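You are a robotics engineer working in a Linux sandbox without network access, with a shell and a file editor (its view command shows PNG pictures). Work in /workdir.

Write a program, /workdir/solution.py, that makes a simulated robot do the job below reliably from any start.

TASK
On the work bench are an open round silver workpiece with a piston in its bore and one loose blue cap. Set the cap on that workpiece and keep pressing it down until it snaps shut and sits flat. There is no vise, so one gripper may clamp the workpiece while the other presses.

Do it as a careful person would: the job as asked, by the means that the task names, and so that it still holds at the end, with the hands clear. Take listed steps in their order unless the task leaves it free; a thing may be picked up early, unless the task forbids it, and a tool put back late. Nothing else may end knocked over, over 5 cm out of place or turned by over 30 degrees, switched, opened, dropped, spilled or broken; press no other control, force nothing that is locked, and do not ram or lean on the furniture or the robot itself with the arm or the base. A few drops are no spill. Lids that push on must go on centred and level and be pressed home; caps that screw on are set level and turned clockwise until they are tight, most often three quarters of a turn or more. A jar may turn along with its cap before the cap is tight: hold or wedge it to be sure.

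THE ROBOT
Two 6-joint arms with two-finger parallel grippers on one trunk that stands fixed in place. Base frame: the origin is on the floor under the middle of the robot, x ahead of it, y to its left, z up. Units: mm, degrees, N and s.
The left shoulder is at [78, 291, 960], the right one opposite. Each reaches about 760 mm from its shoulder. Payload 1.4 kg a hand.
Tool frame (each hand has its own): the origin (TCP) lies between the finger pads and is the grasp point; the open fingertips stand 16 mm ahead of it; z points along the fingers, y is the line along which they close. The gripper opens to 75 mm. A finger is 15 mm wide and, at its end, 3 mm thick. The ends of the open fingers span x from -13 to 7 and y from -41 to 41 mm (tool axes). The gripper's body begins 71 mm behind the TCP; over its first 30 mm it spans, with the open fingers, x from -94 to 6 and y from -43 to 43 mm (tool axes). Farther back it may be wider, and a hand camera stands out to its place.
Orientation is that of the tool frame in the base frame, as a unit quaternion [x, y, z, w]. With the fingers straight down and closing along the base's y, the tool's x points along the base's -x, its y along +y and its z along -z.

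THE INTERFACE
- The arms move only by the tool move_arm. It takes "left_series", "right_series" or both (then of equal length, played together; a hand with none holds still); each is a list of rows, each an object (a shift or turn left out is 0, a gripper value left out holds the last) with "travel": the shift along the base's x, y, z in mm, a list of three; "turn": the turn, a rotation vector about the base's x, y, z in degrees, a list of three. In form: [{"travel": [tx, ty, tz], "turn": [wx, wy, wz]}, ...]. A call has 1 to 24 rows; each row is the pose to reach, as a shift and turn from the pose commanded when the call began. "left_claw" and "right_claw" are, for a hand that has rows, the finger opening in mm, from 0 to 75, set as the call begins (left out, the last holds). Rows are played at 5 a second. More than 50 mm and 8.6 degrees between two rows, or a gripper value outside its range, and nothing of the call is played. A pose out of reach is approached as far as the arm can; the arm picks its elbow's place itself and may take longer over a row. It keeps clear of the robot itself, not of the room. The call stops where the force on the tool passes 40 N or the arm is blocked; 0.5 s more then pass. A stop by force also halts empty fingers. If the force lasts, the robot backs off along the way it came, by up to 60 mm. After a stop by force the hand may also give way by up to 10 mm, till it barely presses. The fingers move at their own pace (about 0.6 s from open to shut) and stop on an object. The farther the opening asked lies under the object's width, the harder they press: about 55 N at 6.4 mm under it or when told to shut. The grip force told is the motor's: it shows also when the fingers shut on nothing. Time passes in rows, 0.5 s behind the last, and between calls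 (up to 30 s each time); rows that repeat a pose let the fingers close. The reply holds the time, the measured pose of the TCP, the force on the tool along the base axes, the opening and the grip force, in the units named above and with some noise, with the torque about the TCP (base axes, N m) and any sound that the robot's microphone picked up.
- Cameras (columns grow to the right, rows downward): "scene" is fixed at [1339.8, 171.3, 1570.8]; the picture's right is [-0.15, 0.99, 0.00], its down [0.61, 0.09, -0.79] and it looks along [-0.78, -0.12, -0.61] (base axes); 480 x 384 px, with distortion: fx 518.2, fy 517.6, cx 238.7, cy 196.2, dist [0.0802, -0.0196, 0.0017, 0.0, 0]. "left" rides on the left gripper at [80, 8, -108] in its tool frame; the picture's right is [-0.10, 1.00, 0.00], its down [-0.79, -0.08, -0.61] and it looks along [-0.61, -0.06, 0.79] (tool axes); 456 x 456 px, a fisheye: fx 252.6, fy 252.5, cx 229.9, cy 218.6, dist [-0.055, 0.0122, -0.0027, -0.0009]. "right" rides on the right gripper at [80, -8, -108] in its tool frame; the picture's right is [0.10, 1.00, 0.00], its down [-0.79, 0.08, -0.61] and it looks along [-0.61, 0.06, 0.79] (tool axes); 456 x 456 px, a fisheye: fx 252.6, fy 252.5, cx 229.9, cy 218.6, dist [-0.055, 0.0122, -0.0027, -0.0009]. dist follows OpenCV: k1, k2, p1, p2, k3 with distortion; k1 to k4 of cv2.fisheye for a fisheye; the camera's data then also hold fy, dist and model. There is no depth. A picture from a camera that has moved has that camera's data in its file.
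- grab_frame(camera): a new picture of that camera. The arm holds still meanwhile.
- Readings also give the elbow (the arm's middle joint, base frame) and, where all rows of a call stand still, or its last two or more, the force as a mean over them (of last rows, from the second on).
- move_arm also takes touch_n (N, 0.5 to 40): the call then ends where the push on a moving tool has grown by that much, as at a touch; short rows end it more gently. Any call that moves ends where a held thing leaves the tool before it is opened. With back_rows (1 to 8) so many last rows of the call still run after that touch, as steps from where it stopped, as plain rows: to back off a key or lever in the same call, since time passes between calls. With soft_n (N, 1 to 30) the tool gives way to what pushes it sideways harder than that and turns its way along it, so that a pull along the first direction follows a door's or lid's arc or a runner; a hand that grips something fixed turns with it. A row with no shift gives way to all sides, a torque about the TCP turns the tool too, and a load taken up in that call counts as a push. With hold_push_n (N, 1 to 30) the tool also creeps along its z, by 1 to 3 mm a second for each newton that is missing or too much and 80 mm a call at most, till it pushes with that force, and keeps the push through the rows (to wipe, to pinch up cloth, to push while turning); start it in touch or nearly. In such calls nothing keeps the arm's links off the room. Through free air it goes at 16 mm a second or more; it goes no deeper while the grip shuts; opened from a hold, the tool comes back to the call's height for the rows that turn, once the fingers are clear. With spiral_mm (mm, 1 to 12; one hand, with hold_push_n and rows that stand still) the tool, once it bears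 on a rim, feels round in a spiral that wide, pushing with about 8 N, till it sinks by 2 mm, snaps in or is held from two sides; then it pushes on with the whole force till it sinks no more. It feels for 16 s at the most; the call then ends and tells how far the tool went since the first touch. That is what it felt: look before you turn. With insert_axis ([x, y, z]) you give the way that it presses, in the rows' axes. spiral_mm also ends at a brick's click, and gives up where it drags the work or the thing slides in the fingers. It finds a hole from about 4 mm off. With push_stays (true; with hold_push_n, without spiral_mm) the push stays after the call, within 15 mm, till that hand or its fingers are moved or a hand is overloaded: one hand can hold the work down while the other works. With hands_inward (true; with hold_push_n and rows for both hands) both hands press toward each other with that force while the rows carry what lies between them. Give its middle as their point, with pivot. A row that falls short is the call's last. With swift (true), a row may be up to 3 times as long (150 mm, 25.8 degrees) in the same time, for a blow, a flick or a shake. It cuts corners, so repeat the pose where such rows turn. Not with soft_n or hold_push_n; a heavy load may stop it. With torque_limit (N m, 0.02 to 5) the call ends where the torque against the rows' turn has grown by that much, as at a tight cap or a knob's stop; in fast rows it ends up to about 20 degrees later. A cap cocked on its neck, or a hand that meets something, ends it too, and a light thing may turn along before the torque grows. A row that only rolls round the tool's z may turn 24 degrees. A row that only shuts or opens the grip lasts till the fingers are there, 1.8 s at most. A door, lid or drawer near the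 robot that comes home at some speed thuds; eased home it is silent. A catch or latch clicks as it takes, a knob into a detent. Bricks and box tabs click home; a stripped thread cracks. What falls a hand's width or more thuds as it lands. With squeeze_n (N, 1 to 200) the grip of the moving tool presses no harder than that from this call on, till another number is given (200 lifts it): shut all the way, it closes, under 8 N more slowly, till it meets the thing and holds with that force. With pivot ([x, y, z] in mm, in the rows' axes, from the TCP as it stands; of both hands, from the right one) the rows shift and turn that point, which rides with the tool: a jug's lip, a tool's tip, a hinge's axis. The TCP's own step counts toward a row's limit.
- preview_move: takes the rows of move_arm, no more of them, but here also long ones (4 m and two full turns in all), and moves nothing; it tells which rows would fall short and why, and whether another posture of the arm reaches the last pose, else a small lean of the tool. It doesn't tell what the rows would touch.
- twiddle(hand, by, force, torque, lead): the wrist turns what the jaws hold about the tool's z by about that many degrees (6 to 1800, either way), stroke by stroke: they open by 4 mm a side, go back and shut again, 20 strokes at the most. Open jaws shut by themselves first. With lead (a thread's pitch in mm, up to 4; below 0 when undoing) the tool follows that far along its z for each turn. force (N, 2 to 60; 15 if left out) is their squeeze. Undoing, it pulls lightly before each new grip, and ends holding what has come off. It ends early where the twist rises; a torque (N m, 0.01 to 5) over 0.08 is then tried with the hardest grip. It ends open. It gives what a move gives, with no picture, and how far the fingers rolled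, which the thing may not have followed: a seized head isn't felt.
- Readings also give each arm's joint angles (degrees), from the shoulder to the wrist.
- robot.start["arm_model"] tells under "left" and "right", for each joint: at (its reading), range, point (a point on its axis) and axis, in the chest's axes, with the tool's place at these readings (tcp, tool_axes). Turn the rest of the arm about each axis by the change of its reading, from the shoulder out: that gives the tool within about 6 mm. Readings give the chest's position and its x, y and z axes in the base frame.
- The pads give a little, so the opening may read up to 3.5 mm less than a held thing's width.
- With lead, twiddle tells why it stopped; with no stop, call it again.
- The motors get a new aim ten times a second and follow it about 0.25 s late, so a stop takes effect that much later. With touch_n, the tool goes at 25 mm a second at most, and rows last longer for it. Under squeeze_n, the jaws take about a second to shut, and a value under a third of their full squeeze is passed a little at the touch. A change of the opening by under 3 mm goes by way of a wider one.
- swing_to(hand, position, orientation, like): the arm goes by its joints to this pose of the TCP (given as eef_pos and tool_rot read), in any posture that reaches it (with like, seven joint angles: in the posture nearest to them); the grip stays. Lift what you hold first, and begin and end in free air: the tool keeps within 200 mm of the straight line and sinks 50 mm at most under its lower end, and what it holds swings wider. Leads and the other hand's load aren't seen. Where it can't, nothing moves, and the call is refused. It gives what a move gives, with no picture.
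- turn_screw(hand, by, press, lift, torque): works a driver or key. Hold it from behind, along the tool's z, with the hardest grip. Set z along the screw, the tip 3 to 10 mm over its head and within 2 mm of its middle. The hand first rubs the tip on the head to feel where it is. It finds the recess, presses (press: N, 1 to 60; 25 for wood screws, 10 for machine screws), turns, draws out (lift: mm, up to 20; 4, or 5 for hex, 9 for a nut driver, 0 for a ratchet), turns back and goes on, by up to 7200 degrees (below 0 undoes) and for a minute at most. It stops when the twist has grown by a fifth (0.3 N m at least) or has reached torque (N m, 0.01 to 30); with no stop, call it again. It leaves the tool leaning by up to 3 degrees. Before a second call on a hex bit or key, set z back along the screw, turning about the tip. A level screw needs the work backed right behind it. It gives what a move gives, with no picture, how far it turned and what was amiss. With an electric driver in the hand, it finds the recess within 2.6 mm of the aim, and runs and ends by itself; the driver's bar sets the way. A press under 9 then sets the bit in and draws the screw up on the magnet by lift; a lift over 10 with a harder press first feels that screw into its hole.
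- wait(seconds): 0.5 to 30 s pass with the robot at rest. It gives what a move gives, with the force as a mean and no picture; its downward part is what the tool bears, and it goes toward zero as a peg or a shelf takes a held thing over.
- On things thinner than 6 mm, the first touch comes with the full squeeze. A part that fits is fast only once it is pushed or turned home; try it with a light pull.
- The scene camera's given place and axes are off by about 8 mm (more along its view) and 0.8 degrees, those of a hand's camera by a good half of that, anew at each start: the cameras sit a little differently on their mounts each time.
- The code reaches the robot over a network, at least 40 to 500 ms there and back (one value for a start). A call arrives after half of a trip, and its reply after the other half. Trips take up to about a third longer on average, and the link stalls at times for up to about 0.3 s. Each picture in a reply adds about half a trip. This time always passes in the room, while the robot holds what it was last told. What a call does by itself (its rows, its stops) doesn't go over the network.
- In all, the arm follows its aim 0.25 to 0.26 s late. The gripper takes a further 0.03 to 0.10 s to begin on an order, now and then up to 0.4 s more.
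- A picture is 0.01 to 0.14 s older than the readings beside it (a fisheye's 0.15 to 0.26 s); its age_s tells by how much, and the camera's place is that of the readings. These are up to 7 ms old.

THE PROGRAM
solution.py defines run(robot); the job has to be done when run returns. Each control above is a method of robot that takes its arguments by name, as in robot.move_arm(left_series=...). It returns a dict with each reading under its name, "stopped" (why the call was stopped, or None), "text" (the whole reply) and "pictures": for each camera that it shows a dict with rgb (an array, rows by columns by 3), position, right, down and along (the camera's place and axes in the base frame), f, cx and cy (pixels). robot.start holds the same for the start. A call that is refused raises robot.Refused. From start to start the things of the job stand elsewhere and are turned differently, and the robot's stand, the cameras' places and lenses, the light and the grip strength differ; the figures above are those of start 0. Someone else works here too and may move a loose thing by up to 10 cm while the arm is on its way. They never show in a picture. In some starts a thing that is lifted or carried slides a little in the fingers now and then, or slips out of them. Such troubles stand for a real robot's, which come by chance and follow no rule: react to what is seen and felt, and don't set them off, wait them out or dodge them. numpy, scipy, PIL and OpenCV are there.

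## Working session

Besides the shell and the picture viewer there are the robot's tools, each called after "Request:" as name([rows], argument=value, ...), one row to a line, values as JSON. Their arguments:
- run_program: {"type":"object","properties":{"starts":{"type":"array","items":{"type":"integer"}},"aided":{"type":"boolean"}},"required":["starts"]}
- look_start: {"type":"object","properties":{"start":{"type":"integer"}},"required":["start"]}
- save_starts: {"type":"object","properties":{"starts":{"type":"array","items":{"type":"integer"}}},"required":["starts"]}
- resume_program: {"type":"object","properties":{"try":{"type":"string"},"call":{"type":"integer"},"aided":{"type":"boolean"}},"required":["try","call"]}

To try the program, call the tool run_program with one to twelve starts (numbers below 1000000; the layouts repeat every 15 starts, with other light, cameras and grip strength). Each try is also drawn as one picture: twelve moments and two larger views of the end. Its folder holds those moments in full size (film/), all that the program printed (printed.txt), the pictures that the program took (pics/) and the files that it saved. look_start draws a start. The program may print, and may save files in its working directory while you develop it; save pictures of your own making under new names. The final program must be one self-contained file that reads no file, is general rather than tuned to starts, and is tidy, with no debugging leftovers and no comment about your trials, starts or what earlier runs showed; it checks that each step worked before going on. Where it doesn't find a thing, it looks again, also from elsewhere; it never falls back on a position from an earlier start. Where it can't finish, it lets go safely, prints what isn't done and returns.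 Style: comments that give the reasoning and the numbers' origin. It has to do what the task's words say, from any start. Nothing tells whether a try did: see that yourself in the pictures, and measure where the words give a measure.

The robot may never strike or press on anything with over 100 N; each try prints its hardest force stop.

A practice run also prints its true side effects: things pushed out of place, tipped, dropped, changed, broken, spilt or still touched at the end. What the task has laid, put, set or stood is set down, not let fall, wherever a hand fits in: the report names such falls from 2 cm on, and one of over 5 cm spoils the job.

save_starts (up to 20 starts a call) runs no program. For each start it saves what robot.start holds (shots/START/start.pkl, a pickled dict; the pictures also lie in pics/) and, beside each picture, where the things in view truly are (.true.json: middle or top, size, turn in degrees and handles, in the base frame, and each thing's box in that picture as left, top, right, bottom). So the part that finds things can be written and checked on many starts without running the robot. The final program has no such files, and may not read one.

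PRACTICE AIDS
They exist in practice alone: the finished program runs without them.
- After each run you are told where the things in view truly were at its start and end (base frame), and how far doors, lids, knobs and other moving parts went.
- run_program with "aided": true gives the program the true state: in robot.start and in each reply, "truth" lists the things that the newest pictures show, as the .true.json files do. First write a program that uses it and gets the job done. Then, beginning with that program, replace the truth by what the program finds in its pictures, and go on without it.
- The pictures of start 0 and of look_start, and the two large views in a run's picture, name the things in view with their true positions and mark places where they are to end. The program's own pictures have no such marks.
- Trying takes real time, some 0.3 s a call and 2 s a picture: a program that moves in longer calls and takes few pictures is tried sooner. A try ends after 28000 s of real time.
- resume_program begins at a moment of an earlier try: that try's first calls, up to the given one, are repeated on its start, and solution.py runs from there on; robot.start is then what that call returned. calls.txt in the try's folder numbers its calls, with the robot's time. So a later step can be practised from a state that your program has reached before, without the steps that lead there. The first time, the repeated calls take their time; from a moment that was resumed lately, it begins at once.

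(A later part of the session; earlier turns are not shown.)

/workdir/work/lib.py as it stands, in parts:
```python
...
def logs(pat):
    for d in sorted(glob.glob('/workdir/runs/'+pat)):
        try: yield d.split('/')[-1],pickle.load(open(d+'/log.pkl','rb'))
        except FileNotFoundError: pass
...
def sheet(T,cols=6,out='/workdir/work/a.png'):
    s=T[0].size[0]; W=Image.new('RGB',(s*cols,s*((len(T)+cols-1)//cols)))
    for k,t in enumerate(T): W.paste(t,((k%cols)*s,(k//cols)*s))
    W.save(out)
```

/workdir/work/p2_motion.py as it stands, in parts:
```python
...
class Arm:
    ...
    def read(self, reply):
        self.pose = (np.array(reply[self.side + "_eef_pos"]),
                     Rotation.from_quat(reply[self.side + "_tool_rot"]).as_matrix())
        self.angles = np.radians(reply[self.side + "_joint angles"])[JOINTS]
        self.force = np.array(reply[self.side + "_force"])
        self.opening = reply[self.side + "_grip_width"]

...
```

```bash
cd /workdir/work; cat p0_head.py p1_camera.py p2_motion.py
```

```text
"""Set the blue cap on the silver workpiece and press it home."""
import cv2
import numpy as np
from scipy.ndimage import gaussian_filter, map_coordinates
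from scipy.optimize import least_squares, minimize
from scipy.spatial.transform import Rotation

UP = np.array([0.0, 0.0, 1.0])


def unit(v):
    return v / np.linalg.norm(v, axis=-1, keepdims=True)


def level(v):
    """The horizontal part of a vector."""
    return np.array([v[0], v[1], 0.0])


def turn(rotvec):
    return Rotation.from_rotvec(rotvec).as_matrix()


# ---------------------------------------------------------------- pictures

def camera_pose(picture):
    axes = np.column_stack([picture["right"], picture["down"], picture["along"]])
    return np.array(picture["position"], float), Rotation.from_matrix(axes).as_matrix()


class View:
    """One picture with its camera, at the given pose or at a corrected one."""

    def __init__(self, picture, pose=None):
        self.rgb = picture["rgb"].astype(np.float32)
        self.eye, self.axes = pose or camera_pose(picture)
        self.focal = np.array([picture["f"], picture["fy"]])
        self.centre = np.array([picture["cx"], picture["cy"]])
        self.dist = np.array(picture["dist"], float)
        self.fisheye = picture["model"] == "fisheye"
        self.grey = gaussian_filter(self.rgb.mean(2), 0.5)

    def project(self, points):
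        x, y, z = np.moveaxis((points - self.eye) @ self.axes, -1, 0)
        k = self.dist
        if self.fisheye:
            radius = np.hypot(x, y) + 1e-9
            angle = np.arctan2(radius, z)
            scale = angle * np.polyval([k[3], k[2], k[1], k[0], 1.0], angle ** 2) / radius
            u, v = x * scale, y * scale
        else:
            x, y = x / z, y / z
            r2 = x * x + y * y
            scale = np.polyval([k[4], k[1], k[0], 1.0], r2)
            u = x * scale + 2 * k[2] * x * y + k[3] * (r2 + 2 * x * x)
            v = y * scale + 2 * k[3] * x * y + k[2] * (r2 + 2 * y * y)
        return np.stack([u, v], -1) * self.focal + self.centre

    def rays(self, pixels):
        undistort = cv2.fisheye.undistortPoints if self.fisheye else cv2.undistortPoints
        lens = np.array([[self.focal[0], 0, self.centre[0]], [0, self.focal[1], self.centre[1]], [0, 0, 1]])
        flat = undistort(np.array(pixels, float).reshape(-1, 1, 2), lens, self.dist)[:, 0]
        return unit(np.c_[flat, np.ones(len(flat))] @ self.axes.T)

    def outline(self, points, tangents):
        """Pixels of points on a curve, and the curve's normals in the picture (to its left)."""
        pixels = self.project(points)
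        run = unit(self.project(points + 0.2 * tangents) - pixels)
        return pixels, np.stack([run[..., 1], -run[..., 0]], -1)


def sample(image, pixels):
    return map_coordinates(image, [pixels[..., 1], pixels[..., 0]], order=1, mode="nearest")


def rise(image, pixels, normals, half=0.7):
    """How much the image grows across an edge, along its normals."""
    return sample(image, pixels + half * normals) - sample(image, pixels - half * normals)


def snap_to_edges(image, pixels, normals, reach):
    """For each outline point the steepest rise within `reach` pixels: its place and its height."""
    steps = np.arange(-reach, reach + 0.01, 0.25)
    rises = rise(image, pixels[:, None] + steps[:, None] * normals[:, None], normals[:, None])
    height = rises.max(1)
    # The middle of the peak's upper part is steadier than its very top.
    peak = np.clip(rises - 0.6 * height[:, None], 0, None) * (np.abs(steps - steps[rises.argmax(1), None]) < 1.6)
    found = (peak * steps).sum(1) / (peak.sum(1) + 1e-9)
    return pixels + found[:, None] * normals, height


# ---------------------------------------------------------------- the fingers

def finger_outline(opening):
    """Points and tangents (tool frame) of the fingertips' outline as the hand's camera sees it.
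    Measured in its pictures: the end is 12 mm wide and 2.7 mm thick; going back, the finger
    thickens by 0.18 and widens by 0.78 mm a mm."""
    points, tangents = [], []
    for side in (1, -1):
        inner = side * opening / 2
        corners = np.array([[-6 - 0.78 * 20, inner, -4], [-6, inner, 16], [6, inner, 16],
                            [6, inner + side * 2.7, 16], [6, inner + side * (2.7 + 0.18 * 22), -6]])
        for a, b, count in zip(corners, corners[1:], (12, 4, 3, 12)):
            points += [a + (b - a) * (i + 0.5) / count for i in range(count)]
            tangents += [side * unit(b - a)] * count
    return np.array(points), np.array(tangents)


def find_mount(view, pose, opening):
    """The camera sits some mm off on its mount. Find the offset (camera axes) that puts the dark,
    open fingers where the picture shows them, and the share of their outline that agrees."""
    points, tangents = finger_outline(opening)
    points, tangents = pose[0] + points @ pose[1].T, tangents @ pose[1].T
    normals = view.outline(points, tangents)[1]
    shade = np.log(view.grey + 8)
    steps = np.arange(-12.0, 12.1, 0.75)
    grid = np.stack(np.meshgrid(steps, steps, np.arange(-13.5, 13.6, 1.5)), -1).reshape(-1, 3)
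    pixels = view.project(points - (grid @ view.axes.T)[:, None])
    mount = grid[np.clip(rise(shade, pixels, normals, 1.3), -0.3, 0.3).mean(1).argmax()]

    def drawn(p):     # the offset, and a small roll of the picture about the fingertips
        middle = points.mean(0)
        return view.project(middle + (points - middle) @ turn(view.axes[:, 2] * p[3]).T - view.axes @ p[:3])

    p = np.r_[mount, 0.0]
    for reach in (2.5, 1.5):
        edges, height = snap_to_edges(view.grey, drawn(p), normals, reach)
        weight = np.clip(height / 8, 0, 1)
        p = least_squares(lambda q: np.r_[weight * ((drawn(q) - edges) * normals).sum(1), 20 * q[3]],
                          p, loss="soft_l1", f_scale=0.3, x_scale=[1, 1, 1, 0.01]).x
    agrees = (np.abs(((drawn(p) - edges) * normals).sum(1)) < 0.7) & (height > 4)
    return p[:3], agrees.mean()


# ---------------------------------------------------------------- moving

JOINTS = [0, 1, 3, 4, 5, 6]      # the readings hold a dummy third joint
# N m per radian with which a joint is pulled toward its aim, from how the arm gives under load.
JOINT_STIFFNESS = np.array([80.0, 80.0, 80.0, 10.0, 10.0, 10.0])
ROW_MM, ROW_DEG, MAX_ROWS = 42.0, 7.0, 24     # inside move_arm's 50 mm and 8.6 degrees a row


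class Setback(Exception):
    """A step did not work; the job goes on from a fresh look."""


def turn_between(start, end):
    return Rotation.from_matrix(end @ start.T).as_rotvec()


def pose_gap(start, end):
    return np.r_[end[0] - start[0], turn_between(start[1], end[1])]


def shifted(pose, step):
    return pose[0] + step[:3], turn(step[3:]) @ pose[1]


class Arm:
    """One arm: its kinematics, its camera, its last readings and the pose it was last told to take.

    The hand truly lies up to 30 mm and 6 degrees from its readings. The shift does no harm as long
    as the hand steers by its own camera. The turn is learnt from the level cap and kept in `skew`."""

    def __init__(self, side, start):
        self.side = side
        model = start["arm_model"][side]
        chest, axes = np.array(start["chest position"]), np.array(start["chest axes"])
        self.at = np.radians(model["at"])[JOINTS]
        self.points = chest + np.array(model["point"])[JOINTS] @ axes
        self.axes = unit(np.array(model["axis"])[JOINTS] @ axes)
        self.tool = (chest + np.array(model["tcp"]) @ axes,
                     Rotation.from_matrix((np.array(model["tool_axes"]) @ axes).T).as_matrix())
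        self.foot, shoulder, elbow, wrist = self.points[:4]
        self.shoulder = np.linalg.norm(level(shoulder - self.foot)), shoulder[2]
        self.span = np.linalg.norm(elbow - shoulder) + np.linalg.norm(wrist - elbow)
        from_wrist = self.tool[0] - wrist
        along = from_wrist @ self.tool[1][:, 2]
        self.from_wrist = np.array([np.sqrt(from_wrist @ from_wrist - along ** 2), 0.0, along])
        self.outward = np.array([0.0, np.sign(self.foot[1]), 0.0])
        self.read(start)
        self.aim = self.home = self.pose
        eye, eye_axes = camera_pose(start["pictures"][side])
        self.camera = (eye - self.pose[0]) @ self.pose[1], self.pose[1].T @ eye_axes      # in the tool frame
        self.mount, self.mount_agreement, self.skew = np.zeros(3), 0.0, np.eye(3)

    def read(self, reply):
        self.pose = (np.array(reply[self.side + "_eef_pos"]),
                     Rotation.from_quat(reply[self.side + "_tool_rot"]).as_matrix())
        self.angles = np.radians(reply[self.side + "_joint angles"])[JOINTS]
        self.force = np.array(reply[self.side + "_force"])
        self.opening = reply[self.side + "_grip_width"]

    @property
    def tcp(self):
        return self.pose[0]

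    @property
    def hand(self):
        """The tool's axes as they truly lie."""
        return self.pose[1] @ self.skew

    def view(self, picture):
        """The hand's picture with its camera where it truly is. The arm creeps on after a move,
        so the tool's pose is renewed from the picture's."""
        eye, eye_axes = camera_pose(picture)
        axes = eye_axes @ self.camera[1].T
        self.pose = eye - axes @ self.camera[0], axes
        return View(picture, (self.tcp + self.hand @ (self.camera[0] + self.camera[1] @ self.mount),
                              self.hand @ self.camera[1]))

    def calibrate(self, picture):
        """Learn the camera's seat from the open fingers, if they show better than before."""
        offset, agreement = find_mount(self.view(picture), (self.tcp, self.hand), self.opening)
        if agreement > max(self.mount_agreement, 0.5):
            self.mount, self.mount_agreement = self.mount + offset, agreement
        dbg('mount', self.side, self.mount, '%.2f' % agreement)  # DEV

    def level_by(self, axis):
        """Learn the skew from an axis that is truly upright."""
        self.skew = self.pose[1].T @ turn(np.cross(axis, UP)) @ self.hand

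    def forward(self, angles):
        """The tool's pose at these joint angles, and its Jacobian (mm and radians)."""
        spin, shift, lines = np.eye(3), np.zeros(3), []
        for point, axis, angle in zip(self.points, self.axes, angles - self.at):
            lines.append((spin @ point + shift, spin @ axis))
            step = turn(axis * angle)
            shift, spin = shift + spin @ (point - step @ point), spin @ step
        tcp = spin @ self.tool[0] + shift
        jacobian = np.array([np.r_[np.cross(axis, tcp - point), axis] for point, axis in lines]).T
        return (tcp, spin @ self.tool[1]), jacobian

    def heading(self, place):
        return unit(level(place - self.foot))

    def distance(self, place):
        return np.linalg.norm(level(place - self.foot))

    def attitude(self, place, lean):
        """True tool axes with the fingers pointing away from the arm's foot, leaning that many
        degrees out of the vertical, and closing along a horizontal line."""
        ahead, lean = self.heading(place), np.radians(lean)
        z = ahead * np.sin(lean) - UP * np.cos(lean)
        y = np.cross(UP, ahead)
        return np.column_stack([np.cross(y, z), y, z])

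    def reserve(self, place, attitude):
        """How many mm the arm could still stretch with the TCP there."""
        wrist = place - attitude @ self.skew.T @ self.from_wrist
        return self.span - np.hypot(self.distance(wrist) - self.shoulder[0], wrist[2] - self.shoulder[1])

    def lean_for(self, place, point, reserve):
        """The least lean at which this point of the tool gets to the place with so much reserve."""
        for lean in np.arange(0.0, 80.0, 0.5):
            attitude = self.attitude(place, lean)
            if self.reserve(place - attitude @ point, attitude) >= reserve:
                break
        return lean

    def within_reach(self, place, attitude, reserve=3.0):
        """The place, drawn toward the arm's foot as far as that attitude demands."""
        while self.reserve(place, attitude) < reserve:
            place = place - self.heading(place) * (reserve + 0.1 - self.reserve(place, attitude))
        return place

    def aim_for(self, place, attitude):
        return self.within_reach(place, attitude), attitude @ self.skew.T

    def spring_for(self, newtons):
        """The step of the aim at which the soft joints press straight down with this force.
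        An aim plainly below the tool would also shove it outward, by half as much again."""
        pose, jacobian = self.forward(self.angles)
        torques = jacobian[:3].T @ (-UP * newtons) / 1000.0
        return pose_gap(pose, self.forward(self.angles + torques / JOINT_STIFFNESS)[0])


class Rig:
    """Both arms behind move_arm, addressed by absolute poses."""

    def __init__(self, robot):
        self.robot = robot
        self.arms = [Arm(side, robot.start) for side in ("right", "left")]
        self.snapped = False

    def other(self, arm):
        return self.arms[arm is self.arms[0]]

    def listen(self, reply):
        self.snapped |= any(line.startswith("heard") and "snap" in line for line in reply["text"].splitlines())
        return reply

    def picture(self, camera):
        reply = self.listen(self.robot.grab_frame(camera=camera))
        dbg_pic(self, camera, reply)  # DEV
        return reply["pictures"][camera]

    def look(self, arm):
        return arm.view(self.picture(arm.side))

    def move(self, aims, claws=None, row_mm=ROW_MM, rest=2, loaded=False, **options):
        """Take the aims of the arms in `aims` straight to new poses, and rest there for some rows."""
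        gaps = {arm: pose_gap(arm.aim, aim) for arm, aim in aims.items()}
        rows = max(max(np.linalg.norm(gap[:3]) / row_mm, np.degrees(np.linalg.norm(gap[3:])) / ROW_DEG)
                   for gap in gaps.values())
        rows = max(1, int(np.ceil(rows)))
        if rows + rest > MAX_ROWS:
            self.move({arm: shifted(arm.aim, gap / 2) for arm, gap in gaps.items()}, claws, row_mm, 0, loaded, **options)
            return self.move(aims, claws, row_mm, rest, loaded, **options)
        shares = np.minimum(np.arange(1, rows + rest + 1) / rows, 1.0)
        for arm, gap in gaps.items():
            options[arm.side + "_series"] = [
                {"travel": (gap[:3] * s).tolist(), "turn": np.degrees(gap[3:] * s).tolist()} for s in shares]
        for arm, opening in (claws or {}).items():
            options[arm.side + "_claw"] = float(opening)
        reply = self.listen(self.robot.move_arm(**options))
        for arm in self.arms:
            arm.read(reply)
        for arm, aim in aims.items():
            # Friction leaves a free arm up to 20 mm and 2 degrees off its aim. More than that,
            # or a stop, means that the robot has cut the aim back to about where the tool is.
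            miss = pose_gap(arm.pose, aim)
            astray = np.linalg.norm(miss[:3]) > 32 or np.degrees(np.linalg.norm(miss[3:])) > 4.5
            arm.aim = arm.pose if reply["stopped"] or (astray and not loaded) else aim
        dbg_move(self, aims, reply)  # DEV
        if reply["stopped"]:
            raise Setback(reply["stopped"])

    def nudge(self, arm, step, **options):
        """Shift the aim by a few mm, gently: a jerk makes the sticking joints jump."""
        self.move({arm: (arm.aim[0] + step, arm.aim[1])}, row_mm=3.0, **options)

    def go(self, arm, place, attitude, within=(3.0, 4.0), row_mm=20.0, **options):
        """Bring the TCP to a place in free air, within so many mm (sideways, in height).
        Friction holds the tool up to 3 mm beside its aim and 15 mm above or below it,
        so the aim is moved on by what the readings still lack."""
        place, axes = arm.aim_for(place, attitude)
        way = place - arm.tcp
        if np.linalg.norm(way) > 12 or np.degrees(np.linalg.norm(turn_between(arm.aim[1], axes))) > 1.0:
            self.move({arm: (place, axes)}, row_mm=row_mm, **options)
        stuck = False
        for _ in range(16):
            miss, height = place - arm.tcp, arm.tcp[2]
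            off_height = abs(miss[2]) > within[1]
            if np.linalg.norm(miss[:2]) < within[0] and not off_height:
                return
            lift = 0.6 * miss[2] + 2.0 * np.sign(miss[2]) * (stuck and off_height)
            self.nudge(arm, np.clip(0.8 * level(miss) + UP * lift, -6.0, 6.0))
            stuck = abs(arm.tcp[2] - height) < 0.7
            if np.linalg.norm(arm.aim[0] - arm.tcp) > 27:
                raise Setback("the %s hand is held up" % arm.side)

    def lower(self, arm, place):
        """Come straight down in small steps until the TCP is there or something bears it."""
        for _ in range(30):
            miss = place - arm.tcp
            if miss[2] > -0.5 or arm.tcp[2] - arm.aim[0][2] > 21:
                return
            self.nudge(arm, 0.6 * level(miss) - UP * np.clip(-0.4 * miss[2], 2.5, 6.0))
```

```bash
cd /workdir/work; cat p3_parts.py p4_work.py
```

```text
# ---------------------------------------------------------------- the two parts

# Both parts are 40 mm across. A part's place is the middle of its top; depths count down from there.
RADIUS = 20.0
DISC, CAP_HEIGHT, SPIGOT_RADIUS = 10.0, 13.0, 12.0      # the cap: a disc on a short spigot
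WORK_HEIGHT = 25.0
EDGE = 0.2                       # the edges are broken, so outlines lie this far inside the corners


class Sighting:
    """A part as fitted to one picture, and how well the picture bears it out (0 to 1)."""

    def __init__(self, top, axis, quality):
        self.top, self.axis, self.quality = top, axis, quality


def facing(top, axis, eye):
    """Axes of a round part (as rows): toward the eye, sideways, and along its axis."""
    side = unit(np.cross(axis, eye - top))
    return np.stack([np.cross(side, axis), side, np.broadcast_to(axis, side.shape)], -2)


def arc(radius, depth, first, last, count):
    """Points and tangents of an arc, in a part's axes; angles in degrees from the near side."""
    angles = np.radians(first + (last - first) * (np.arange(count) + 0.5) / count)
    cos, sin, sense = np.cos(angles), np.sin(angles), np.sign(last - first)
    return np.stack([np.c_[radius * cos, radius * sin, np.full(count, -depth)],
                     sense * np.c_[-sin, cos, np.zeros(count)]], 1)


def flanks(radius, upper, lower, distance, count):
    """The same for the two straight sides of a cylinder seen from that distance."""
    near = radius ** 2 / distance
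    wide = np.sqrt(radius ** 2 - near ** 2)
    return np.array([[[near, side * wide, -depth], [0.0, 0.0, side]]
                     for side in (1, -1) for depth in np.linspace(upper, lower, count)])


def cylinder_outline(radius, upper, lower, eye, count):
    """Its outline against the background, anticlockwise as seen from `eye` (in the part's axes)."""
    end = np.degrees(np.arccos(radius / eye[0]))
    top = (end, 360 - end) if eye[2] > -upper else (end, -end)
    bottom = (-end, end) if eye[2] > -lower else (360 - end, end)
    return np.concatenate([arc(radius - EDGE, upper + EDGE, *top, count),
                           arc(radius - EDGE, lower - EDGE, *bottom, count),
                           flanks(radius, upper + 1.0, lower - 1.0, eye[0], count // 5)])


def cap_outline(eye):
    """The cap's outline: that of the disc and, where it shows below the disc, the spigot's."""
    def crosses(points, radius, upper, lower):      # whether the line of sight meets that cylinder
        along = points[:, None] + np.linspace(-40, 40, 161)[:, None] * unit(points - eye)[:, None]
        return ((np.hypot(along[..., 0], along[..., 1]) < radius)
                & (along[..., 2] < -upper) & (along[..., 2] > -lower)).any(1)

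    disc = cylinder_outline(RADIUS, 0.0, DISC, eye, 40)
    spigot = cylinder_outline(SPIGOT_RADIUS, DISC - 1.0, CAP_HEIGHT, eye, 20)
    return np.concatenate([disc[~crosses(disc[:, 0], SPIGOT_RADIUS + 1.0, DISC - 1.0, CAP_HEIGHT)],
                           spigot[~crosses(spigot[:, 0], RADIUS, 0.0, DISC + 0.5)]])


def blue_mask(view):
    """The cap's (B-R)/(B+R) is 0.5 or more, that of grey metal under 0.15 in any light."""
    red, blue = view.rgb[..., 0], view.rgb[..., 2]
    return (blue - red) / (blue + red + 20) > 0.3


def fit_cap(view, top, axis=UP, firmness=1.0):
    """Fit the cap's outline to the blue edges near a guess. Its known size gives the distance.
    `firmness` is how hard the axis is held to the guess."""
    drab = gaussian_filter(view.rgb[..., 0] - view.rgb[..., 2], 0.5)
    scale = view.focal[0] / np.linalg.norm(top - view.eye)        # pixels a mm
    guess = axis
    for reach in (5 * scale + 1, 3 * scale + 1, 2.5, 1.5):
        axes = facing(top, axis, view.eye)
        eye = axes @ (view.eye - top)
        if not 2 * RADIUS < eye[0] < 3000:
            return Sighting(top, axis, 0.0)
        points, tangents = np.moveaxis(cap_outline(eye) @ axes, 1, 0)
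        pixels, normals = view.outline(top + points, tangents)
        edges, height = snap_to_edges(drab, pixels, -normals, reach)
        weight = np.clip(height / (0.6 * max(np.median(height), 5.0)), 0, 1) ** 2

        def misfit(p):
            tip = turn(p[3:] @ axes[:2])
            miss = ((view.project(top + p[:3] + points @ tip.T) - edges) * normals).sum(1)
            return np.r_[weight * miss, 8 * firmness * (tip @ axis - guess)]

        fit = least_squares(misfit, np.zeros(5), loss="soft_l1", f_scale=0.3, x_scale=[1, 1, 1, 0.03, 0.03])
        top, axis = top + fit.x[:3], turn(fit.x[3:] @ axes[:2]) @ axis
    agrees = (np.abs(fit.fun[:-3]) < 0.8) & (weight > 0.4)
    inside = sample(blue_mask(view).astype(float), (pixels + 2 * pixels.mean(0)) / 3).mean()
    return Sighting(top, axis, agrees.mean() * inside)


def find_caps(view):
    """Every blue patch that has the cap's outline."""
    count, labels, stats, middles = cv2.connectedComponentsWithStats(blue_mask(view).astype(np.uint8))
    found = []
    for i in range(1, count):
        if not 40 < stats[i, cv2.CC_STAT_AREA] < 12000:
            continue
        ray = view.rays(middles[i])[0]
        across = view.rays(np.argwhere(labels == i)[:, ::-1]) @ unit(np.cross(ray, UP))
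        distance = 2 * RADIUS / (np.ptp(across) + 1 / view.focal[0])
        found.append(fit_cap(view, view.eye + ray * distance + UP * DISC / 2, firmness=(distance / 150) ** 3))
    return [cap for cap in found if cap.quality > 0.7]


# The workpiece's edges, in its own axes: the rim, the bore, the groove round its side, its foot,
# its sides and the piston's pin. Each run of six points is judged as one stretch.
WORK_EDGES = np.concatenate([
    arc(19.9, 0.3, 0, 360, 48), arc(13.1, 0.0, -55, 55, 12), arc(12.4, 0.7, 55, 305, 24),
    arc(RADIUS, 9.3, -75, 75, 18), arc(19.8, WORK_HEIGHT - 0.4, -75, 75, 18),
    flanks(RADIUS, 1.5, WORK_HEIGHT - 2.0, 150.0, 18), flanks(3.0, 1.5, 4.0, 150.0, 3)])


def edge_field(view):
    """Silver on aluminium gives faint edges, now light, now dark. So only their direction is
    kept, as a complex number of twice its angle, scaled by the contrast round about. Coloured
    things are left out."""
    shade = np.log(view.grey + 20)
    slope = cv2.Sobel(shade, cv2.CV_32F, 1, 0) + 1j * cv2.Sobel(shade, cv2.CV_32F, 0, 1)
    power, lit = np.abs(slope) ** 2, view.grey > 60
    field = slope ** 2 / (gaussian_filter(power, 1.5) + 3 * np.percentile(power[lit], 40))
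    hue = np.diff(np.log(view.rgb + 20), axis=2)
    coloured = np.linalg.norm(hue - np.median(hue[lit], 0), axis=2) > 0.35
    field[cv2.dilate(coloured.astype(np.uint8), np.ones((5, 5))) > 0] = 0
    return field


def work_match(view, field, tops, axis, ceiling=0.5):
    """How well the field runs along the workpiece's edges, for each of these places. Plain
    stripes count for nothing, and no stretch counts for more than `ceiling`."""
    edges = WORK_EDGES @ facing(tops, axis, view.eye)[..., None, :, :]
    pixels, normals = view.outline(tops[..., None, :] + edges[..., 0, :], edges[..., 1, :])
    seen = sample(field, pixels)
    agreement = ((seen - seen.mean(-1, keepdims=True)) * (normals[..., 0] - 1j * normals[..., 1]) ** 2).real
    return np.tanh(agreement.reshape(*tops.shape[:-1], -1, 6).mean(-1) / ceiling).mean(-1)


def fit_work(view, field, top, axis=UP, firmness=1.0):
    """Refine a guess of the workpiece's place and axis."""
    axes = facing(top, axis, view.eye)
    ray = unit(top - view.eye)
    # Steps that move the outline by about a pixel: across the view, along it, and tipping.
    pixel = np.linalg.norm(top - view.eye) / view.focal[0]
    steps = pixel * np.array([axes[1], np.cross(ray, axes[1]), ray * pixel * view.focal[0] / RADIUS])
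    tips = pixel / RADIUS * axes[:2]

    def place(p):
        return top + p[:3] @ steps, turn(p[3:] @ tips) @ axis

    def cost(p, field):
        return 0.02 * firmness * (p[3:] ** 2).sum() - work_match(view, field, *place(p))

    p = np.zeros(5)
    for blur in (1.5, 0.7):
        p = minimize(cost, p, args=(gaussian_filter(field, blur),), method="Nelder-Mead",
                     options={"initial_simplex": p + blur * np.eye(6, 5), "xatol": 0.03, "fatol": 1e-4}).x
    return Sighting(*place(p), -cost(p, gaussian_filter(field, 0.7)))


def find_work(view, around, within, heights, firmness=1.0):
    """The best match at most `within` mm from a place, and within `heights` mm of its height."""
    field = edge_field(view)
    soft = gaussian_filter(field, 1.2)
    # Try every second pixel, at distances 7 % apart; beyond 450 mm too little of it shows.
    rays = view.rays(np.argwhere(view.grey[::2, ::2] > 30)[:, ::-1] * 2)
    distances = np.linalg.norm(around - view.eye) * 1.07 ** np.arange(-15, 16)
    tops = (view.eye + rays[:, None] * distances[(distances > 80) & (distances < 450), None]).reshape(-1, 3)
    tops = tops[(np.linalg.norm((tops - around)[:, :2], axis=1) < within) & (np.abs(tops[:, 2] - around[2]) < heights)]
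    if not len(tops):
        return Sighting(around, UP, 0.0)
    scores = np.concatenate([work_match(view, soft, part, UP) for part in np.array_split(tops, len(tops) // 2000 + 1)])
    found = []
    for _ in range(3):
        best = tops[scores.argmax()]
        found.append(fit_work(view, field, best, UP, firmness))
        scores[np.linalg.norm(unit(tops - view.eye) - unit(best - view.eye), axis=1) * view.focal[0] < 6] = -1
    find_work.all = found  # DEV
    return max(found, key=lambda work: work.quality)


def gap_under(view, cap):
    """How high the cap's disc stands over the rim of a workpiece right under it, and how well
    the picture bears that out."""
    gaps = np.arange(-1.5, 6.0, 0.1)
    scores = work_match(view, gaussian_filter(edge_field(view), 0.7),
                        cap.top - (DISC + gaps[:, None]) * cap.axis, cap.axis)
    return gaps[scores.argmax()], scores.max()


def looks_bare(view, spot, sample_spot):
    """Whether the bench within 35 mm of a spot looks as it does round another, slots apart."""
    def shades(middle, radii):
        ring = np.concatenate([arc(radius, 0.0, 0, 360, 24)[:, 0] for radius in radii])
        pixels = view.project(middle + ring)
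        return np.log(np.stack([sample(view.rgb[..., i], pixels) for i in range(3)], 1) + 20)

    odd = np.abs(shades(spot, (12, 24, 35)) - np.median(shades(sample_spot, (35, 45)), 0)).max(1) > 0.3
    return odd.mean() < 0.2
```

```bash
cd /workdir/work; cat p5_job.py dev.py lib.py
```

```text
# ---------------------------------------------------------------- the job

APEX = np.array([6.0, 0.0, 16.0])     # the lowest corner of the leaning fingertips (tool frame)
# The corner takes the disc 7.5 mm below its top, which leaves 2.5 mm for the rim to come up,
# and 3 mm past its middle, so that the flat of the pads bears and not their edge.
GRIP_DEPTH, GRIP_PAST = 7.5, 3.0
OPEN, SQUEEZE = 66.0, 30.0
# The hand leans outward to reach. Its camera hangs under it: at 52 degrees that clears the bench by
# 6 mm when the cap is taken, and at 61 degrees by as much when the cap lies on the workpiece.
LEAST_LEAN, BENCH_LEAN, WORK_LEAN = 32.0, 52.0, 61.0
CLEARANCE = 17.0                 # over the workpiece in carrying: enough for the sag, little to fall
CAP_SEEN, WORK_SEEN = 0.7, 0.55  # qualities; other blue things and other edges mostly score less
# Along the line of sight the camera is good to 3 mm only, but the bore takes the spigot from just
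# 2 mm off. So the cap is landed short and drawn outward over the bore until it drops in.
LAND_SHORT, DRAW_PAST, DRAW_PUSH = 4.5, 7.0, 2.5
MOST_PUSH = 20.0


class Unfinished(Exception):
    """The job can't be done."""


class Job:
    def __init__(self, robot):
        self.rig = Rig(robot)
        self.cap = self.work = None      # the middles of their tops, as last seen
        self.held = None                 # the cap's top and axis in the tool frame

    # ---- looking

    def plausible(self, top):
        """Whether a part there lies below the resting hands and not far beyond their reach."""
        return any(arm.distance(top) < 860 and top[2] < arm.home[0][2] - 80 for arm in self.rig.arms)

    def nearest_arm(self, place):
        return min(self.rig.arms, key=lambda arm: arm.distance(place))

    def caps_in(self, view):
        return [cap for cap in find_caps(view) if self.plausible(cap.top)]

    def survey(self):
        """Find both parts roughly, with the hands at their resting height: first round the place
        where the start's pictures show the cap, then farther to the sides and nearer by."""
        rig = self.rig
        glimpses = [cap for picture in rig.robot.start["pictures"].values() for cap in self.caps_in(View(picture))]
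        middle = max(glimpses, key=lambda cap: cap.quality).top if glimpses else rig.arms[0].foot * UP + [650, 0, 0]
        cap = None
        for aside, nearer in ((100, 0), (260, 0), (100, 150), (420, 100)):
            aims = {}
            for arm in rig.arms:
                place = level(middle) + arm.outward * aside + UP * arm.home[0][2]
                place = place - arm.heading(place) * (110 + nearer)
                aims[arm] = arm.aim_for(place, arm.attitude(place, 22.0))
            rig.move(aims, claws={arm: 75.0 for arm in rig.arms})
            views = []
            for arm in rig.arms:
                picture = rig.picture(arm.side)
                arm.calibrate(picture)
                views.append(arm.view(picture))
            caps = [(found.quality / np.linalg.norm(found.top - view.eye), found)
                    for view in views for found in self.caps_in(view)]
            cap = max(caps, key=lambda pair: pair[0])[1] if caps else cap
            if cap is None:
                continue
            work = max((find_work(view, cap.top + UP * (WORK_HEIGHT - CAP_HEIGHT), 450, 45, 3.0) for view in views),
                       key=lambda found: found.quality * self.plausible(found.top))
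            dbg('survey', cap.top, '%.2f' % cap.quality, work.top, '%.2f' % work.quality)  # DEV
            if work.quality > WORK_SEEN and self.plausible(work.top):
                self.cap, self.work = cap.top, work.top
                return
        raise Unfinished("the %s is nowhere to be seen" % ("cap" if cap is None else "workpiece"))

    def stand_over(self, arm, place, height, back, lean=LEAST_LEAN):
        place = place + UP * height - arm.heading(place) * back
        self.rig.move({arm: arm.aim_for(place, arm.attitude(place, lean))}, claws={arm: OPEN})

    def sight_cap(self, arm):
        """Measure the loose cap, which also shows the true vertical. False if it isn't seen."""
        picture = self.rig.picture(arm.side)
        if arm.mount_agreement < 0.8:
            arm.calibrate(picture)
        view = arm.view(picture)
        caps = [cap for cap in self.caps_in(view) + [fit_cap(view, self.cap)]
                if cap.quality > CAP_SEEN and np.linalg.norm(cap.top - self.cap) < 250 and abs(cap.top[2] - self.cap[2]) < 70]
        if not caps:
            return None
        cap = max(caps, key=lambda found: found.quality - np.linalg.norm(found.top - self.cap) / 500)
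        seen = (cap.top - arm.tcp) @ arm.hand
        # A cap on the workpiece or on some other thing need not be level; a skew is under 8 degrees.
        if np.linalg.norm(level(cap.top - self.work)) > 2 * RADIUS and (cap.axis @ arm.hand @ arm.skew.T @ arm.pose[1].T)[2] > 0.988:
            arm.level_by(cap.axis)
        self.cap = arm.tcp + arm.hand @ seen
        dbg('cap', self.cap, np.degrees(cap.axis[:2]), '%.2f' % cap.quality, 'skew', np.degrees(Rotation.from_matrix(arm.skew).as_rotvec()))  # DEV
        return arm.view(picture)

    def sight_work(self, view, within, heights):
        """Measure the workpiece near its last place, else as far off as someone may have moved it."""
        for radius in (within, 150):
            work = find_work(view, self.work, radius, heights, 2.0)
            dbg('work', work.top, np.degrees(work.axis[:2]), '%.2f' % work.quality)  # DEV
            if work.quality > WORK_SEEN:
                return work
        return None

    def sight_held(self, arm, view):
        """Measure how the cap lies in the fingers now; it may have slid."""
        if not 35 < arm.opening < 43:
            raise Setback("the cap is not in the fingers")
        top = arm.tcp + arm.hand @ self.held[0]
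        cap = fit_cap(view, top, arm.hand @ self.held[1], 0.3)
        if cap.quality < CAP_SEEN:
            cap = max([cap] + [found for found in find_caps(view) if np.linalg.norm(found.top - top) < 25],
                      key=lambda found: found.quality)
        if cap.quality < 0.5:
            raise Setback("the cap does not show between the fingers")
        self.held = (cap.top - arm.tcp) @ arm.hand, cap.axis @ arm.hand
        dbg('held', self.held[0], np.degrees(cap.axis[:2]), '%.2f' % cap.quality)  # DEV

    # ---- leaning

    def lean_at(self, arm, place, point):
        """The lean that gets this point of the tool there. A nearly straight elbow steers badly,
        so it is kept bent as long as that takes no more than a moderate lean."""
        return max(arm.lean_for(place, point, 5.0), min(arm.lean_for(place, point, 25.0), 48.0), LEAST_LEAN)

    def lean_to_place(self, arm):
        """The lean needed where the cap is drawn farthest over the workpiece."""
        corner = self.work + arm.heading(self.work) * (GRIP_PAST + 3.0) + UP * (DISC - GRIP_DEPTH)
        return self.lean_at(arm, corner, APEX)

    def better_left_to_other(self, arm):
        return (self.lean_to_place(arm) > WORK_LEAN
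                and self.rig.other(arm).distance(self.work) < arm.distance(self.work) - 25)

    # ---- the steps

    def pick(self, arm):
        """Take the cap by its sides, at the lean that it will be set on with, and lift it."""
        rig = self.rig
        self.stand_over(arm, self.cap, 120, 60)
        view = self.sight_cap(arm)
        if view is None:
            raise Setback("the cap is out of sight")
        work = self.sight_work(view, 60, 45)
        if work:
            # At this distance its direction is sure, and its height follows from the cap's.
            ray = work.top - view.eye
            rise = WORK_HEIGHT - CAP_HEIGHT if np.linalg.norm(level(work.top - self.cap)) > 2 * RADIUS else -CAP_HEIGHT
            self.work = view.eye + ray * (self.cap[2] + rise - view.eye[2]) / ray[2]
        self.bench_view = view

        heights = [45.0, 14.0]
        for _ in range(6):
            corner = self.cap + arm.heading(self.cap) * GRIP_PAST - UP * GRIP_DEPTH
            lean = max(arm.lean_for(corner, APEX, 4.0),
                       min(max(self.lean_at(arm, corner, APEX), self.lean_to_place(arm)), BENCH_LEAN))
            dbg('lean %.1f to place %.1f' % (lean, self.lean_to_place(arm)))  # DEV
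            if lean > BENCH_LEAN + 2 and self.nearest_arm(self.cap) is not arm:
                raise Setback("the cap lies too far for the %s hand" % arm.side)
            attitude = arm.attitude(corner, lean)
            grip = corner - attitude @ APEX
            if not heights:
                break
            rig.go(arm, grip + UP * heights.pop(0), attitude, row_mm=15.0)
            before = self.cap
            if self.sight_cap(arm) is None:
                raise Setback("the cap is out of sight")
            if np.linalg.norm(level(self.cap - before)) > 20:      # moved: rise before following it
                rig.go(arm, arm.tcp + UP * max(0.0, grip[2] + 55 - arm.tcp[2]), attitude, (8.0, 6.0))
                heights = [55.0, 14.0]
        rig.go(arm, grip + UP * 7.0, attitude, (1.0, 3.0), row_mm=5.0)
        rig.go(arm, grip, attitude, (1.5, 1.2), row_mm=3.0)
        dbg('grip miss', arm.tcp - grip)  # DEV
        rig.move({arm: arm.aim}, claws={arm: 0.0}, rest=6, squeeze_n=SQUEEZE)
        self.held = (self.cap - arm.tcp) @ arm.hand * [1, 0, 1], UP @ arm.hand
        self.sight_held(arm, rig.look(arm))
        lifted = self.work[2] + CLEARANCE + CAP_HEIGHT - self.cap[2]
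        rig.go(arm, arm.tcp + UP * lifted, attitude, (6.0, 4.0), row_mm=10.0)

    def holding_pose(self, arm, top, least_lean, most_lean):
        """TCP and attitude that bring the held cap's top to `top`, as level as the lean allows."""
        level_lean = np.degrees(np.arctan2(-self.held[1][0], -self.held[1][2]))
        attitude = arm.attitude(top, np.clip(level_lean, least_lean, max(least_lean, most_lean)))
        return top - attitude @ self.held[0], attitude

    def over_work(self, arm, height, short):
        """The pose with the spigot that high over the rim and the cap that far short of the middle."""
        farthest = self.work + arm.heading(self.work) * 3.0 + UP * DISC
        top = self.work - arm.heading(self.work) * short + UP * (CAP_HEIGHT + height)
        return self.holding_pose(arm, top, arm.lean_for(farthest, self.held[0], 5.0), WORK_LEAN)

    def align(self, arm):
        """Bring the held cap just over the workpiece, by pictures that show both. False if the
        workpiece is better left to the other hand."""
        rig = self.rig
        stations = [(CLEARANCE + 3, 25.0, (4.0, 4.0)), (13.0, LAND_SHORT, (2.0, 3.0)), (6.0, LAND_SHORT, (0.8, 2.0))]
        station, spread = 0, None
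        for _ in range(10):
            if self.better_left_to_other(arm):
                return False
            height, short, within = stations[station]
            before = arm.tcp
            rig.go(arm, *self.over_work(arm, height, short), within, row_mm=(20.0, 6.0, 3.0)[station])
            view = rig.look(arm)
            self.sight_held(arm, view)
            work = self.sight_work(view, *((40, 15) if spread is None else (12, 5)))
            if work is None:
                raise Setback("the workpiece is out of sight")
            # A picture gives the place to 0.4 mm across its line of sight and 2.5 mm along it.
            # Earlier ones still count, less by 2 % of the way that the hand has gone since.
            ray = unit(work.top - view.eye)
            noise = 0.4 ** 2 * np.eye(3) + 2.5 ** 2 * np.outer(ray, ray)
            if spread is None or np.linalg.norm(work.top - self.work) > 10:
                moved = np.linalg.norm(work.top - self.work) > 30
                self.work, spread, station = work.top, noise, 0 if moved or station else 1
                continue
            spread = spread + (0.2 + 0.02 * np.linalg.norm(arm.tcp - before)) ** 2 * np.eye(3)
            gain = spread @ np.linalg.inv(spread + noise)
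            self.work, spread = self.work + gain @ (work.top - self.work), spread - gain @ spread
            dbg_offset(self, arm)  # DEV
            if station == 2 and np.linalg.norm(level(self.over_work(arm, height, short)[0] - arm.tcp)) < 3.0:
                return True
            station = 2
        raise Setback("the cap does not come to rest over the workpiece")

    def seat(self, arm):
        """Land the cap and draw it outward until the spigot drops into the bore."""
        rig, ahead = self.rig, arm.heading(self.work)
        rig.go(arm, *self.over_work(arm, 5.0, LAND_SHORT), (0.7, 3.0), row_mm=3.0)
        landing = self.over_work(arm, 0.0, LAND_SHORT)[0]
        rig.lower(arm, landing)
        self.touching = pose_gap(arm.pose, arm.aim)
        dbg_state(self, arm, 'landed', landing)  # DEV
        rig.move({arm: shifted(arm.aim, arm.spring_for(DRAW_PUSH))}, row_mm=5.0, loaded=True)
        dbg_state(self, arm, 'preload', landing)  # DEV
        for _ in range(14):
            height, gone = arm.tcp[2], arm.tcp - landing
            if rig.snapped or gone @ ahead > LAND_SHORT + DRAW_PAST:
                break
            rig.nudge(arm, 1.5 * ahead - 1.5 * UP - 0.5 * (level(gone) - ahead * (gone @ ahead)), loaded=True)
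            dbg_state(self, arm, 'draw', landing, False)  # DEV
            if height - arm.tcp[2] > 1.3:        # it drops by 2 mm
                break
        dbg_state(self, arm, 'drawn', landing)  # DEV

    def press(self, arm):
        """Press straight down, harder step by step, until the snap is heard, and a step more."""
        rig, base, start = self.rig, arm.aim, arm.tcp
        rig.move({arm: base}, claws={arm: 0.0}, loaded=True, squeeze_n=200.0)
        for push in np.arange(2.0, MOST_PUSH + 0.1, 2.0):
            home = rig.snapped
            rig.move({arm: shifted(base, arm.spring_for(push))}, row_mm=6.0, rest=3, loaded=True)
            dbg_state(self, arm, 'press %d %s' % (push, rig.snapped), start, False)  # DEV
            # The arm gives by 0.5 mm a newton; more means that the fingers slide down the cap.
            if home or start[2] - arm.tcp[2] > 5.0 + 0.5 * push or np.linalg.norm(level(arm.tcp - start)) > 12:
                break
        dbg_state(self, arm, 'pressed', start)  # DEV

    def ease(self, arm):
        """Take the push off, leaving the tool where it is."""
        self.rig.move({arm: shifted(arm.pose, self.touching)}, row_mm=8.0, loaded=True)

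    def let_go(self, arm):
        self.rig.move({arm: arm.aim}, claws={arm: OPEN}, rest=4, loaded=True)
        self.cap, self.held = arm.tcp + arm.hand @ self.held[0], None
        self.rig.move({arm: (arm.tcp + UP * 45, arm.aim[1])}, row_mm=10.0)

    def put_within_reach(self, arm):
        """Set the cap down on bare bench where the other hand can take it."""
        rig, other = self.rig, self.rig.other(arm)
        bench = self.work - UP * WORK_HEIGHT
        source = level(self.cap) + UP * bench[2]
        steps = np.arange(-200.0, 201.0, 10.0)
        spots = [bench + [x, y, 0.0] for x in steps for y in steps if np.hypot(x, y) > 100]
        # Nearest to the line between the parts, as there is surely bench.
        line = unit(source - bench)
        spots.sort(key=lambda spot: np.linalg.norm(np.cross(spot - bench, line)) + 0.2 * np.linalg.norm(spot - source))
        for spot in spots:
            if (all(hand.lean_for(spot, APEX, 5.0) < BENCH_LEAN - 8 for hand in (other, arm))
                    and looks_bare(self.bench_view, spot, source)):
                break
        else:
            spot = source
        dbg('spot', spot)  # DEV
        top = spot + UP * CAP_HEIGHT
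        rig.go(arm, *self.holding_pose(arm, top + UP * (WORK_HEIGHT + CLEARANCE), LEAST_LEAN, BENCH_LEAN))
        rig.lower(arm, self.holding_pose(arm, top - UP * 6.0, LEAST_LEAN, BENCH_LEAN)[0])
        self.let_go(arm)

    def park(self, arm):
        self.rig.move({arm: (level(arm.aim[0]) + UP * max(arm.aim[0][2], arm.home[0][2] - 80), arm.aim[1])}) if False else None
        self.rig.move({arm: arm.home})

    def is_shut(self, arm):
        """Look at the capped workpiece with the hand clear of it."""
        view = self.rig.look(arm)
        cap = fit_cap(view, self.cap, UP, 0.5)
        gap, quality = gap_under(view, cap)
        dbg('final', cap.top, np.degrees(cap.axis[:2]), '%.2f gap %.1f %.2f' % (cap.quality, gap, quality), self.rig.snapped)  # DEV
        return self.rig.snapped

    def do(self):
        rig = self.rig
        self.survey()
        arm = self.nearest_arm(self.cap)
        for _ in range(2):
            self.park(rig.other(arm))
            self.pick(arm)
            if not self.align(arm):
                self.put_within_reach(arm)
                arm = rig.other(arm)
                continue
            self.seat(arm)
            self.press(arm)
            self.ease(arm)
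            self.let_go(arm)
            self.is_shut(arm)
            self.park(arm)
            return


def run(robot):
    try:
        Job(robot).do()
    finally:  # DEV
        dbg_save()  # DEV

import pickle
np.set_printoptions(precision=1,suppress=True,linewidth=170)
LOG=[]; DBG=open('dbg.txt','w')
def dbg(*a): print(*a,file=DBG,flush=True)
def dbg_move(rig,aims,reply):
    extra=[l[:200] for l in reply['text'].split('\n') if not l.startswith(('left_','right_','chest','t:','left joints','right joints','stops so far'))]
    for a,aim in aims.items():
        g=pose_gap(aim,a.pose)
        dbg('  t %.1f'%reply['t'],a.side[0],'at',a.pose[0],'err',g[:3],np.degrees(g[3:]),'F',a.force,'w',a.opening,'q3 %.0f'%np.degrees(a.angles[2]))
    if extra or reply['stopped']: dbg('!!',reply['stopped'] or '',extra)
def truth(T,name):
    L=[np.array(t['centre'],float) for t in T if t['name']==name and t['centre'][1]>-380 and t['centre'][0]<880]
    return L[0] if L else None
def dbg_pic(rig,name,reply):
    import traceback
    LOG.append(dict(tag='/'.join(f.name for f in traceback.extract_stack()[-5:-2]),name=name,pic=reply['pictures'][name],truth=[t for t in reply.get('truth',[]) if t['name'] in('cap','capped workpiece')],
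        arms={a.side:dict(camera=a.camera,mount=a.mount,skew=a.skew,opening=a.opening) for a in rig.arms}))
    DBG.write('[pic %d] '%(len(LOG)-1))
def dbg_true(arm,place):
    T=LOG[-1]['truth']; c,w=truth(T,'cap'),truth(T,'capped workpiece'); h=arm.heading(place); B=np.array([h,np.cross(UP,h),UP])
    if c is None or w is None: return B,'-'
    return B,'TRUE %s tilt %s W %s'%(B@(c-w-UP*19),[t['tilt'] for t in T if t['name']=='cap'][0],w[:2])
def dbg_offset(job,arm):
    B,t=dbg_true(arm,job.work); dbg('offset',B@(arm.tcp+arm.hand@job.held[0]-job.work-UP*13),t)
def dbg_state(job,arm,tag,ref,look=True):
    t=''
    if look and LOG[-1]['truth']:
        keep=arm.pose; v=job.rig.look(arm); c=fit_cap(v,arm.tcp+arm.hand@job.held[0],UP,.3); t=dbg_true(arm,job.work)[1]+' seen gap %.1f %.2f'%gap_under(v,c); arm.pose=keep
    dbg(tag,dbg_true(arm,job.work)[0]@(arm.tcp-ref),'Fz',arm.force[2],t)
def dbg_save(): pickle.dump(LOG,open('log.pkl','wb'))
import glob,sys,time
for f in sorted(glob.glob('/workdir/work/p[0-4]_*.py')): exec(compile(open(f).read(),f,'exec'))
import pickle
from PIL import Image, ImageDraw
np.set_printoptions(precision=1,suppress=True,linewidth=170)
def logs(pat):
    for d in sorted(glob.glob('/workdir/runs/'+pat)):
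        try: yield d.split('/')[-1],pickle.load(open(d+'/log.pkl','rb'))
        except FileNotFoundError: pass
def tr(e,n):
    L=[np.array(t['centre']) for t in e['truth'] if t['name']==n and t['centre'][1]>-330 and t['centre'][0]<880]
    return L[0] if L else None
def tile(v,P,half=None,size=260,marks=None,text='',stretch=True):
    c=v.project(np.array(P,float)); half=half or int(1.0*40*v.focal[0]/np.linalg.norm(P-v.eye))
    x,y=int(c[0])-half,int(c[1])-half
    a=np.array(Image.fromarray(v.rgb.astype(np.uint8)).crop((x,y,x+2*half,y+2*half))).astype(float)
    if stretch:
        lo,hi=np.percentile(a[a>0],[3,99.5]) if (a>0).any() else (0,1); a=np.clip((a-lo)/(hi-lo+1),0,1)*255
    im=Image.fromarray(a.astype(np.uint8)).resize((size,size),Image.BICUBIC); dr=ImageDraw.Draw(im)
    for m,col in (marks or []):
        for u in (m+.5-[x,y])*size/(2*half): dr.point([tuple(u),(u[0]+1,u[1])],fill=col)
    if v.fisheye: im=im.rotate(180)
    ImageDraw.Draw(im).text((2,2),text,fill='yellow'); return im
def sheet(T,cols=6,out='/workdir/work/a.png'):
    s=T[0].size[0]; W=Image.new('RGB',(s*cols,s*((len(T)+cols-1)//cols)))
    for k,t in enumerate(T): W.paste(t,((k%cols)*s,(k//cols)*s))
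    W.save(out)
```

```bash
cd /workdir; cat runs/018_start3/dbg.txt | cut -c1-200 | head -80; ls runs/018_start3 runs
```

```text
  t 2.8 r at [ 553.5 -194.9  969.7] err [-0.8  0.3  3.4] [-0.2 -0.5  0. ] F [-8.6 -1.3 -2.4] w 74.9 q3 43
  t 2.8 l at [532.9  84.7 974.4] err [-0.4 -1.1  8. ] [-0.2 -0.8  0.4] F [ 3.2 -1.8  2.2] w 75.1 q3 26
[pic 0] mount right [ 3.6  1.2 -1.7] 0.92
[pic 1] mount left [-5.4 -2.8  1. ] 1.00
survey [618.2 -72.5 784.4] 0.94 [638.8 186.7 691.3] 0.74
  t 13.8 l at [308.2 140.7 965.5] err [ 4.   0.5 -0.9] [ 0.1 -0.1 -0.2] F [ 3.5 -1.   1.2] w 75.1 q3 93
  t 15.8 r at [562.3 -95.8 901.2] err [-0.3 -0.6 -3.2] [-0.   0.5 -0.2] F [4.3 1.4 1.2] w 66.0 q3 65
[pic 2] cap [616.  -77.5 792.1] [ 0.3 -0.8] 1.00 skew [ 0.7  0.  -0.4]
work [651.4 174.3 714.9] [ 0.  -0.4] 0.72
lean 40.0 to place 40.0
  t 19.4 r at [611.4 -77.2 849.2] err [-2.1  1.3  3.4] [-0.2 -0.1  0.3] F [-3.7 -0.8  1.2] w 66.0 q3 65
[pic 3] cap [616.  -79.3 795.5] [0.6 0.4] 1.00 skew [ 0.6 -0.7 -0.4]
lean 40.5 to place 40.5
  t 21.9 r at [613.9 -77.6 826.9] err [0.5 2.8 8.8] [ 0.2 -0.6  0.2] F [-2.2 -0.9  2.1] w 66.0 q3 67
  t 23.7 r at [614.2 -79.4 821.6] err [1.2 3.2 8.8] [ 0.2 -0.7  0.1] F [-1.1  0.8  0.6] w 66.0 q3 68
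[pic 4] cap [615.9 -79.8 795.6] [-0.2  0.1] 1.00 skew [ 0.5 -0.6 -0.3]
lean 40.5 to place 40.5
  t 26.4 r at [613.1 -80.1 816.2] err [1.1 3.6 9.4] [ 0.2 -0.6  0.1] F [0.2 0.4 1.2] w 66.0 q3 69
  t 28.2 r at [613.3 -81.2 812.6] err [1.2 3.1 8.8] [ 0.2 -0.5 -0. ] F [0.6 0.6 1.4] w 66.0 q3 69
  t 30.0 r at [613.2 -81.3 808. ] err [1.1 2.7 9.3] [ 0.1 -0.5 -0. ] F [-0.2  1.5  1.6] w 66.0 q3 69
  t 31.6 r at [613.2 -81.3 805. ] err [1.1 2.4 8.6] [ 0.1 -0.5 -0. ] F [-2.4 -0.3  1.4] w 66.0 q3 69
grip miss [-0.  -0.4  0.8]
  t 35.4 r at [614.3 -80.8 804.8] err [2.2 2.9 8.4] [ 0.5 -0.8  0.1] F [-4.8 -2.   1.2] w 38.6 q3 70
[pic 5] held [4.9 0.1 7.3] [ 0.1 -0.2] 0.92
  t 38.4 r at [610.7 -80.9 831. ] err [ -3.9  -0.6 -12.3] [-0.3  1.2  0.2] F [-0.5 -1.  -2.4] w 38.6 q3 66
  t 40.4 r at [615.  -80.3 841.3] err [-2.7 -0.4 -8. ] [-0.1  0.9  0.1] F [-1.5 -0.2 -1.7] w 38.6 q3 63
  t 43.2 r at [550.9  35.9 840.5] err [-2.3 -3.7 -5.3] [-0.4  0.9 -0.2] F [-2.8 -2.4 -1.7] w 38.6 q3 66
  t 44.9 r at [555.5  40.8 851.6] err [ 0.5 -1.8  2.6] [ 0.3 -0.1 -0. ] F [-3.7 -2.  -0.5] w 38.6 q3 64
  t 46.7 r at [554.1  41.1 849.1] err [ 1.  -0.6  3.6] [ 0.2 -0.   0.1] F [2.4 0.7 1. ] w 38.6 q3 64
[pic 6] held [4.5 0.  7.7] [-0.2 -0.3] 0.96
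work [578.5  55.3 809.1] [0.2 0.1] 0.52
work [578.5  55.3 809.1] [0.2 0.1] 0.52
runs:
002_start3
003_start3
004_start3
005_start3
006_start10
006_start3
007_start3
008_start3
009_start0
009_start1
009_start2
009_start4
009_start5
009_start6
010_start3
011_start16
011_start18
012_start16
012_start18
013_start3
014_start16
015_start16
016_start3
017_start3
018_start3

runs/018_start3:
calls.txt
dbg.txt
film
film.png
log.pkl
pics
printed.txt
solution.py
```

```bash
cd /workdir/work; cat > t14.py <<'E'
exec(open('/workdir/work/lib.py').read())
L=dict(logs('018*'))['018_start3']
T=[]
for i in (0,1,2,6):
    im=Image.fromarray(L[i]['pic']['rgb']).rotate(180); ImageDraw.Draw(im).text((2,2),'%d %s'%(i,L[i]['name']),fill='yellow'); T.append(im)
sheet(T,2)
print([ (t['name'],t['centre']) for t in L[0]['truth']])
E
python3 t14.py
```

```text
[('capped workpiece', [573.0, 50.0, 797.0]), ('cap', [610.0, -80.0, 791.0])]
```

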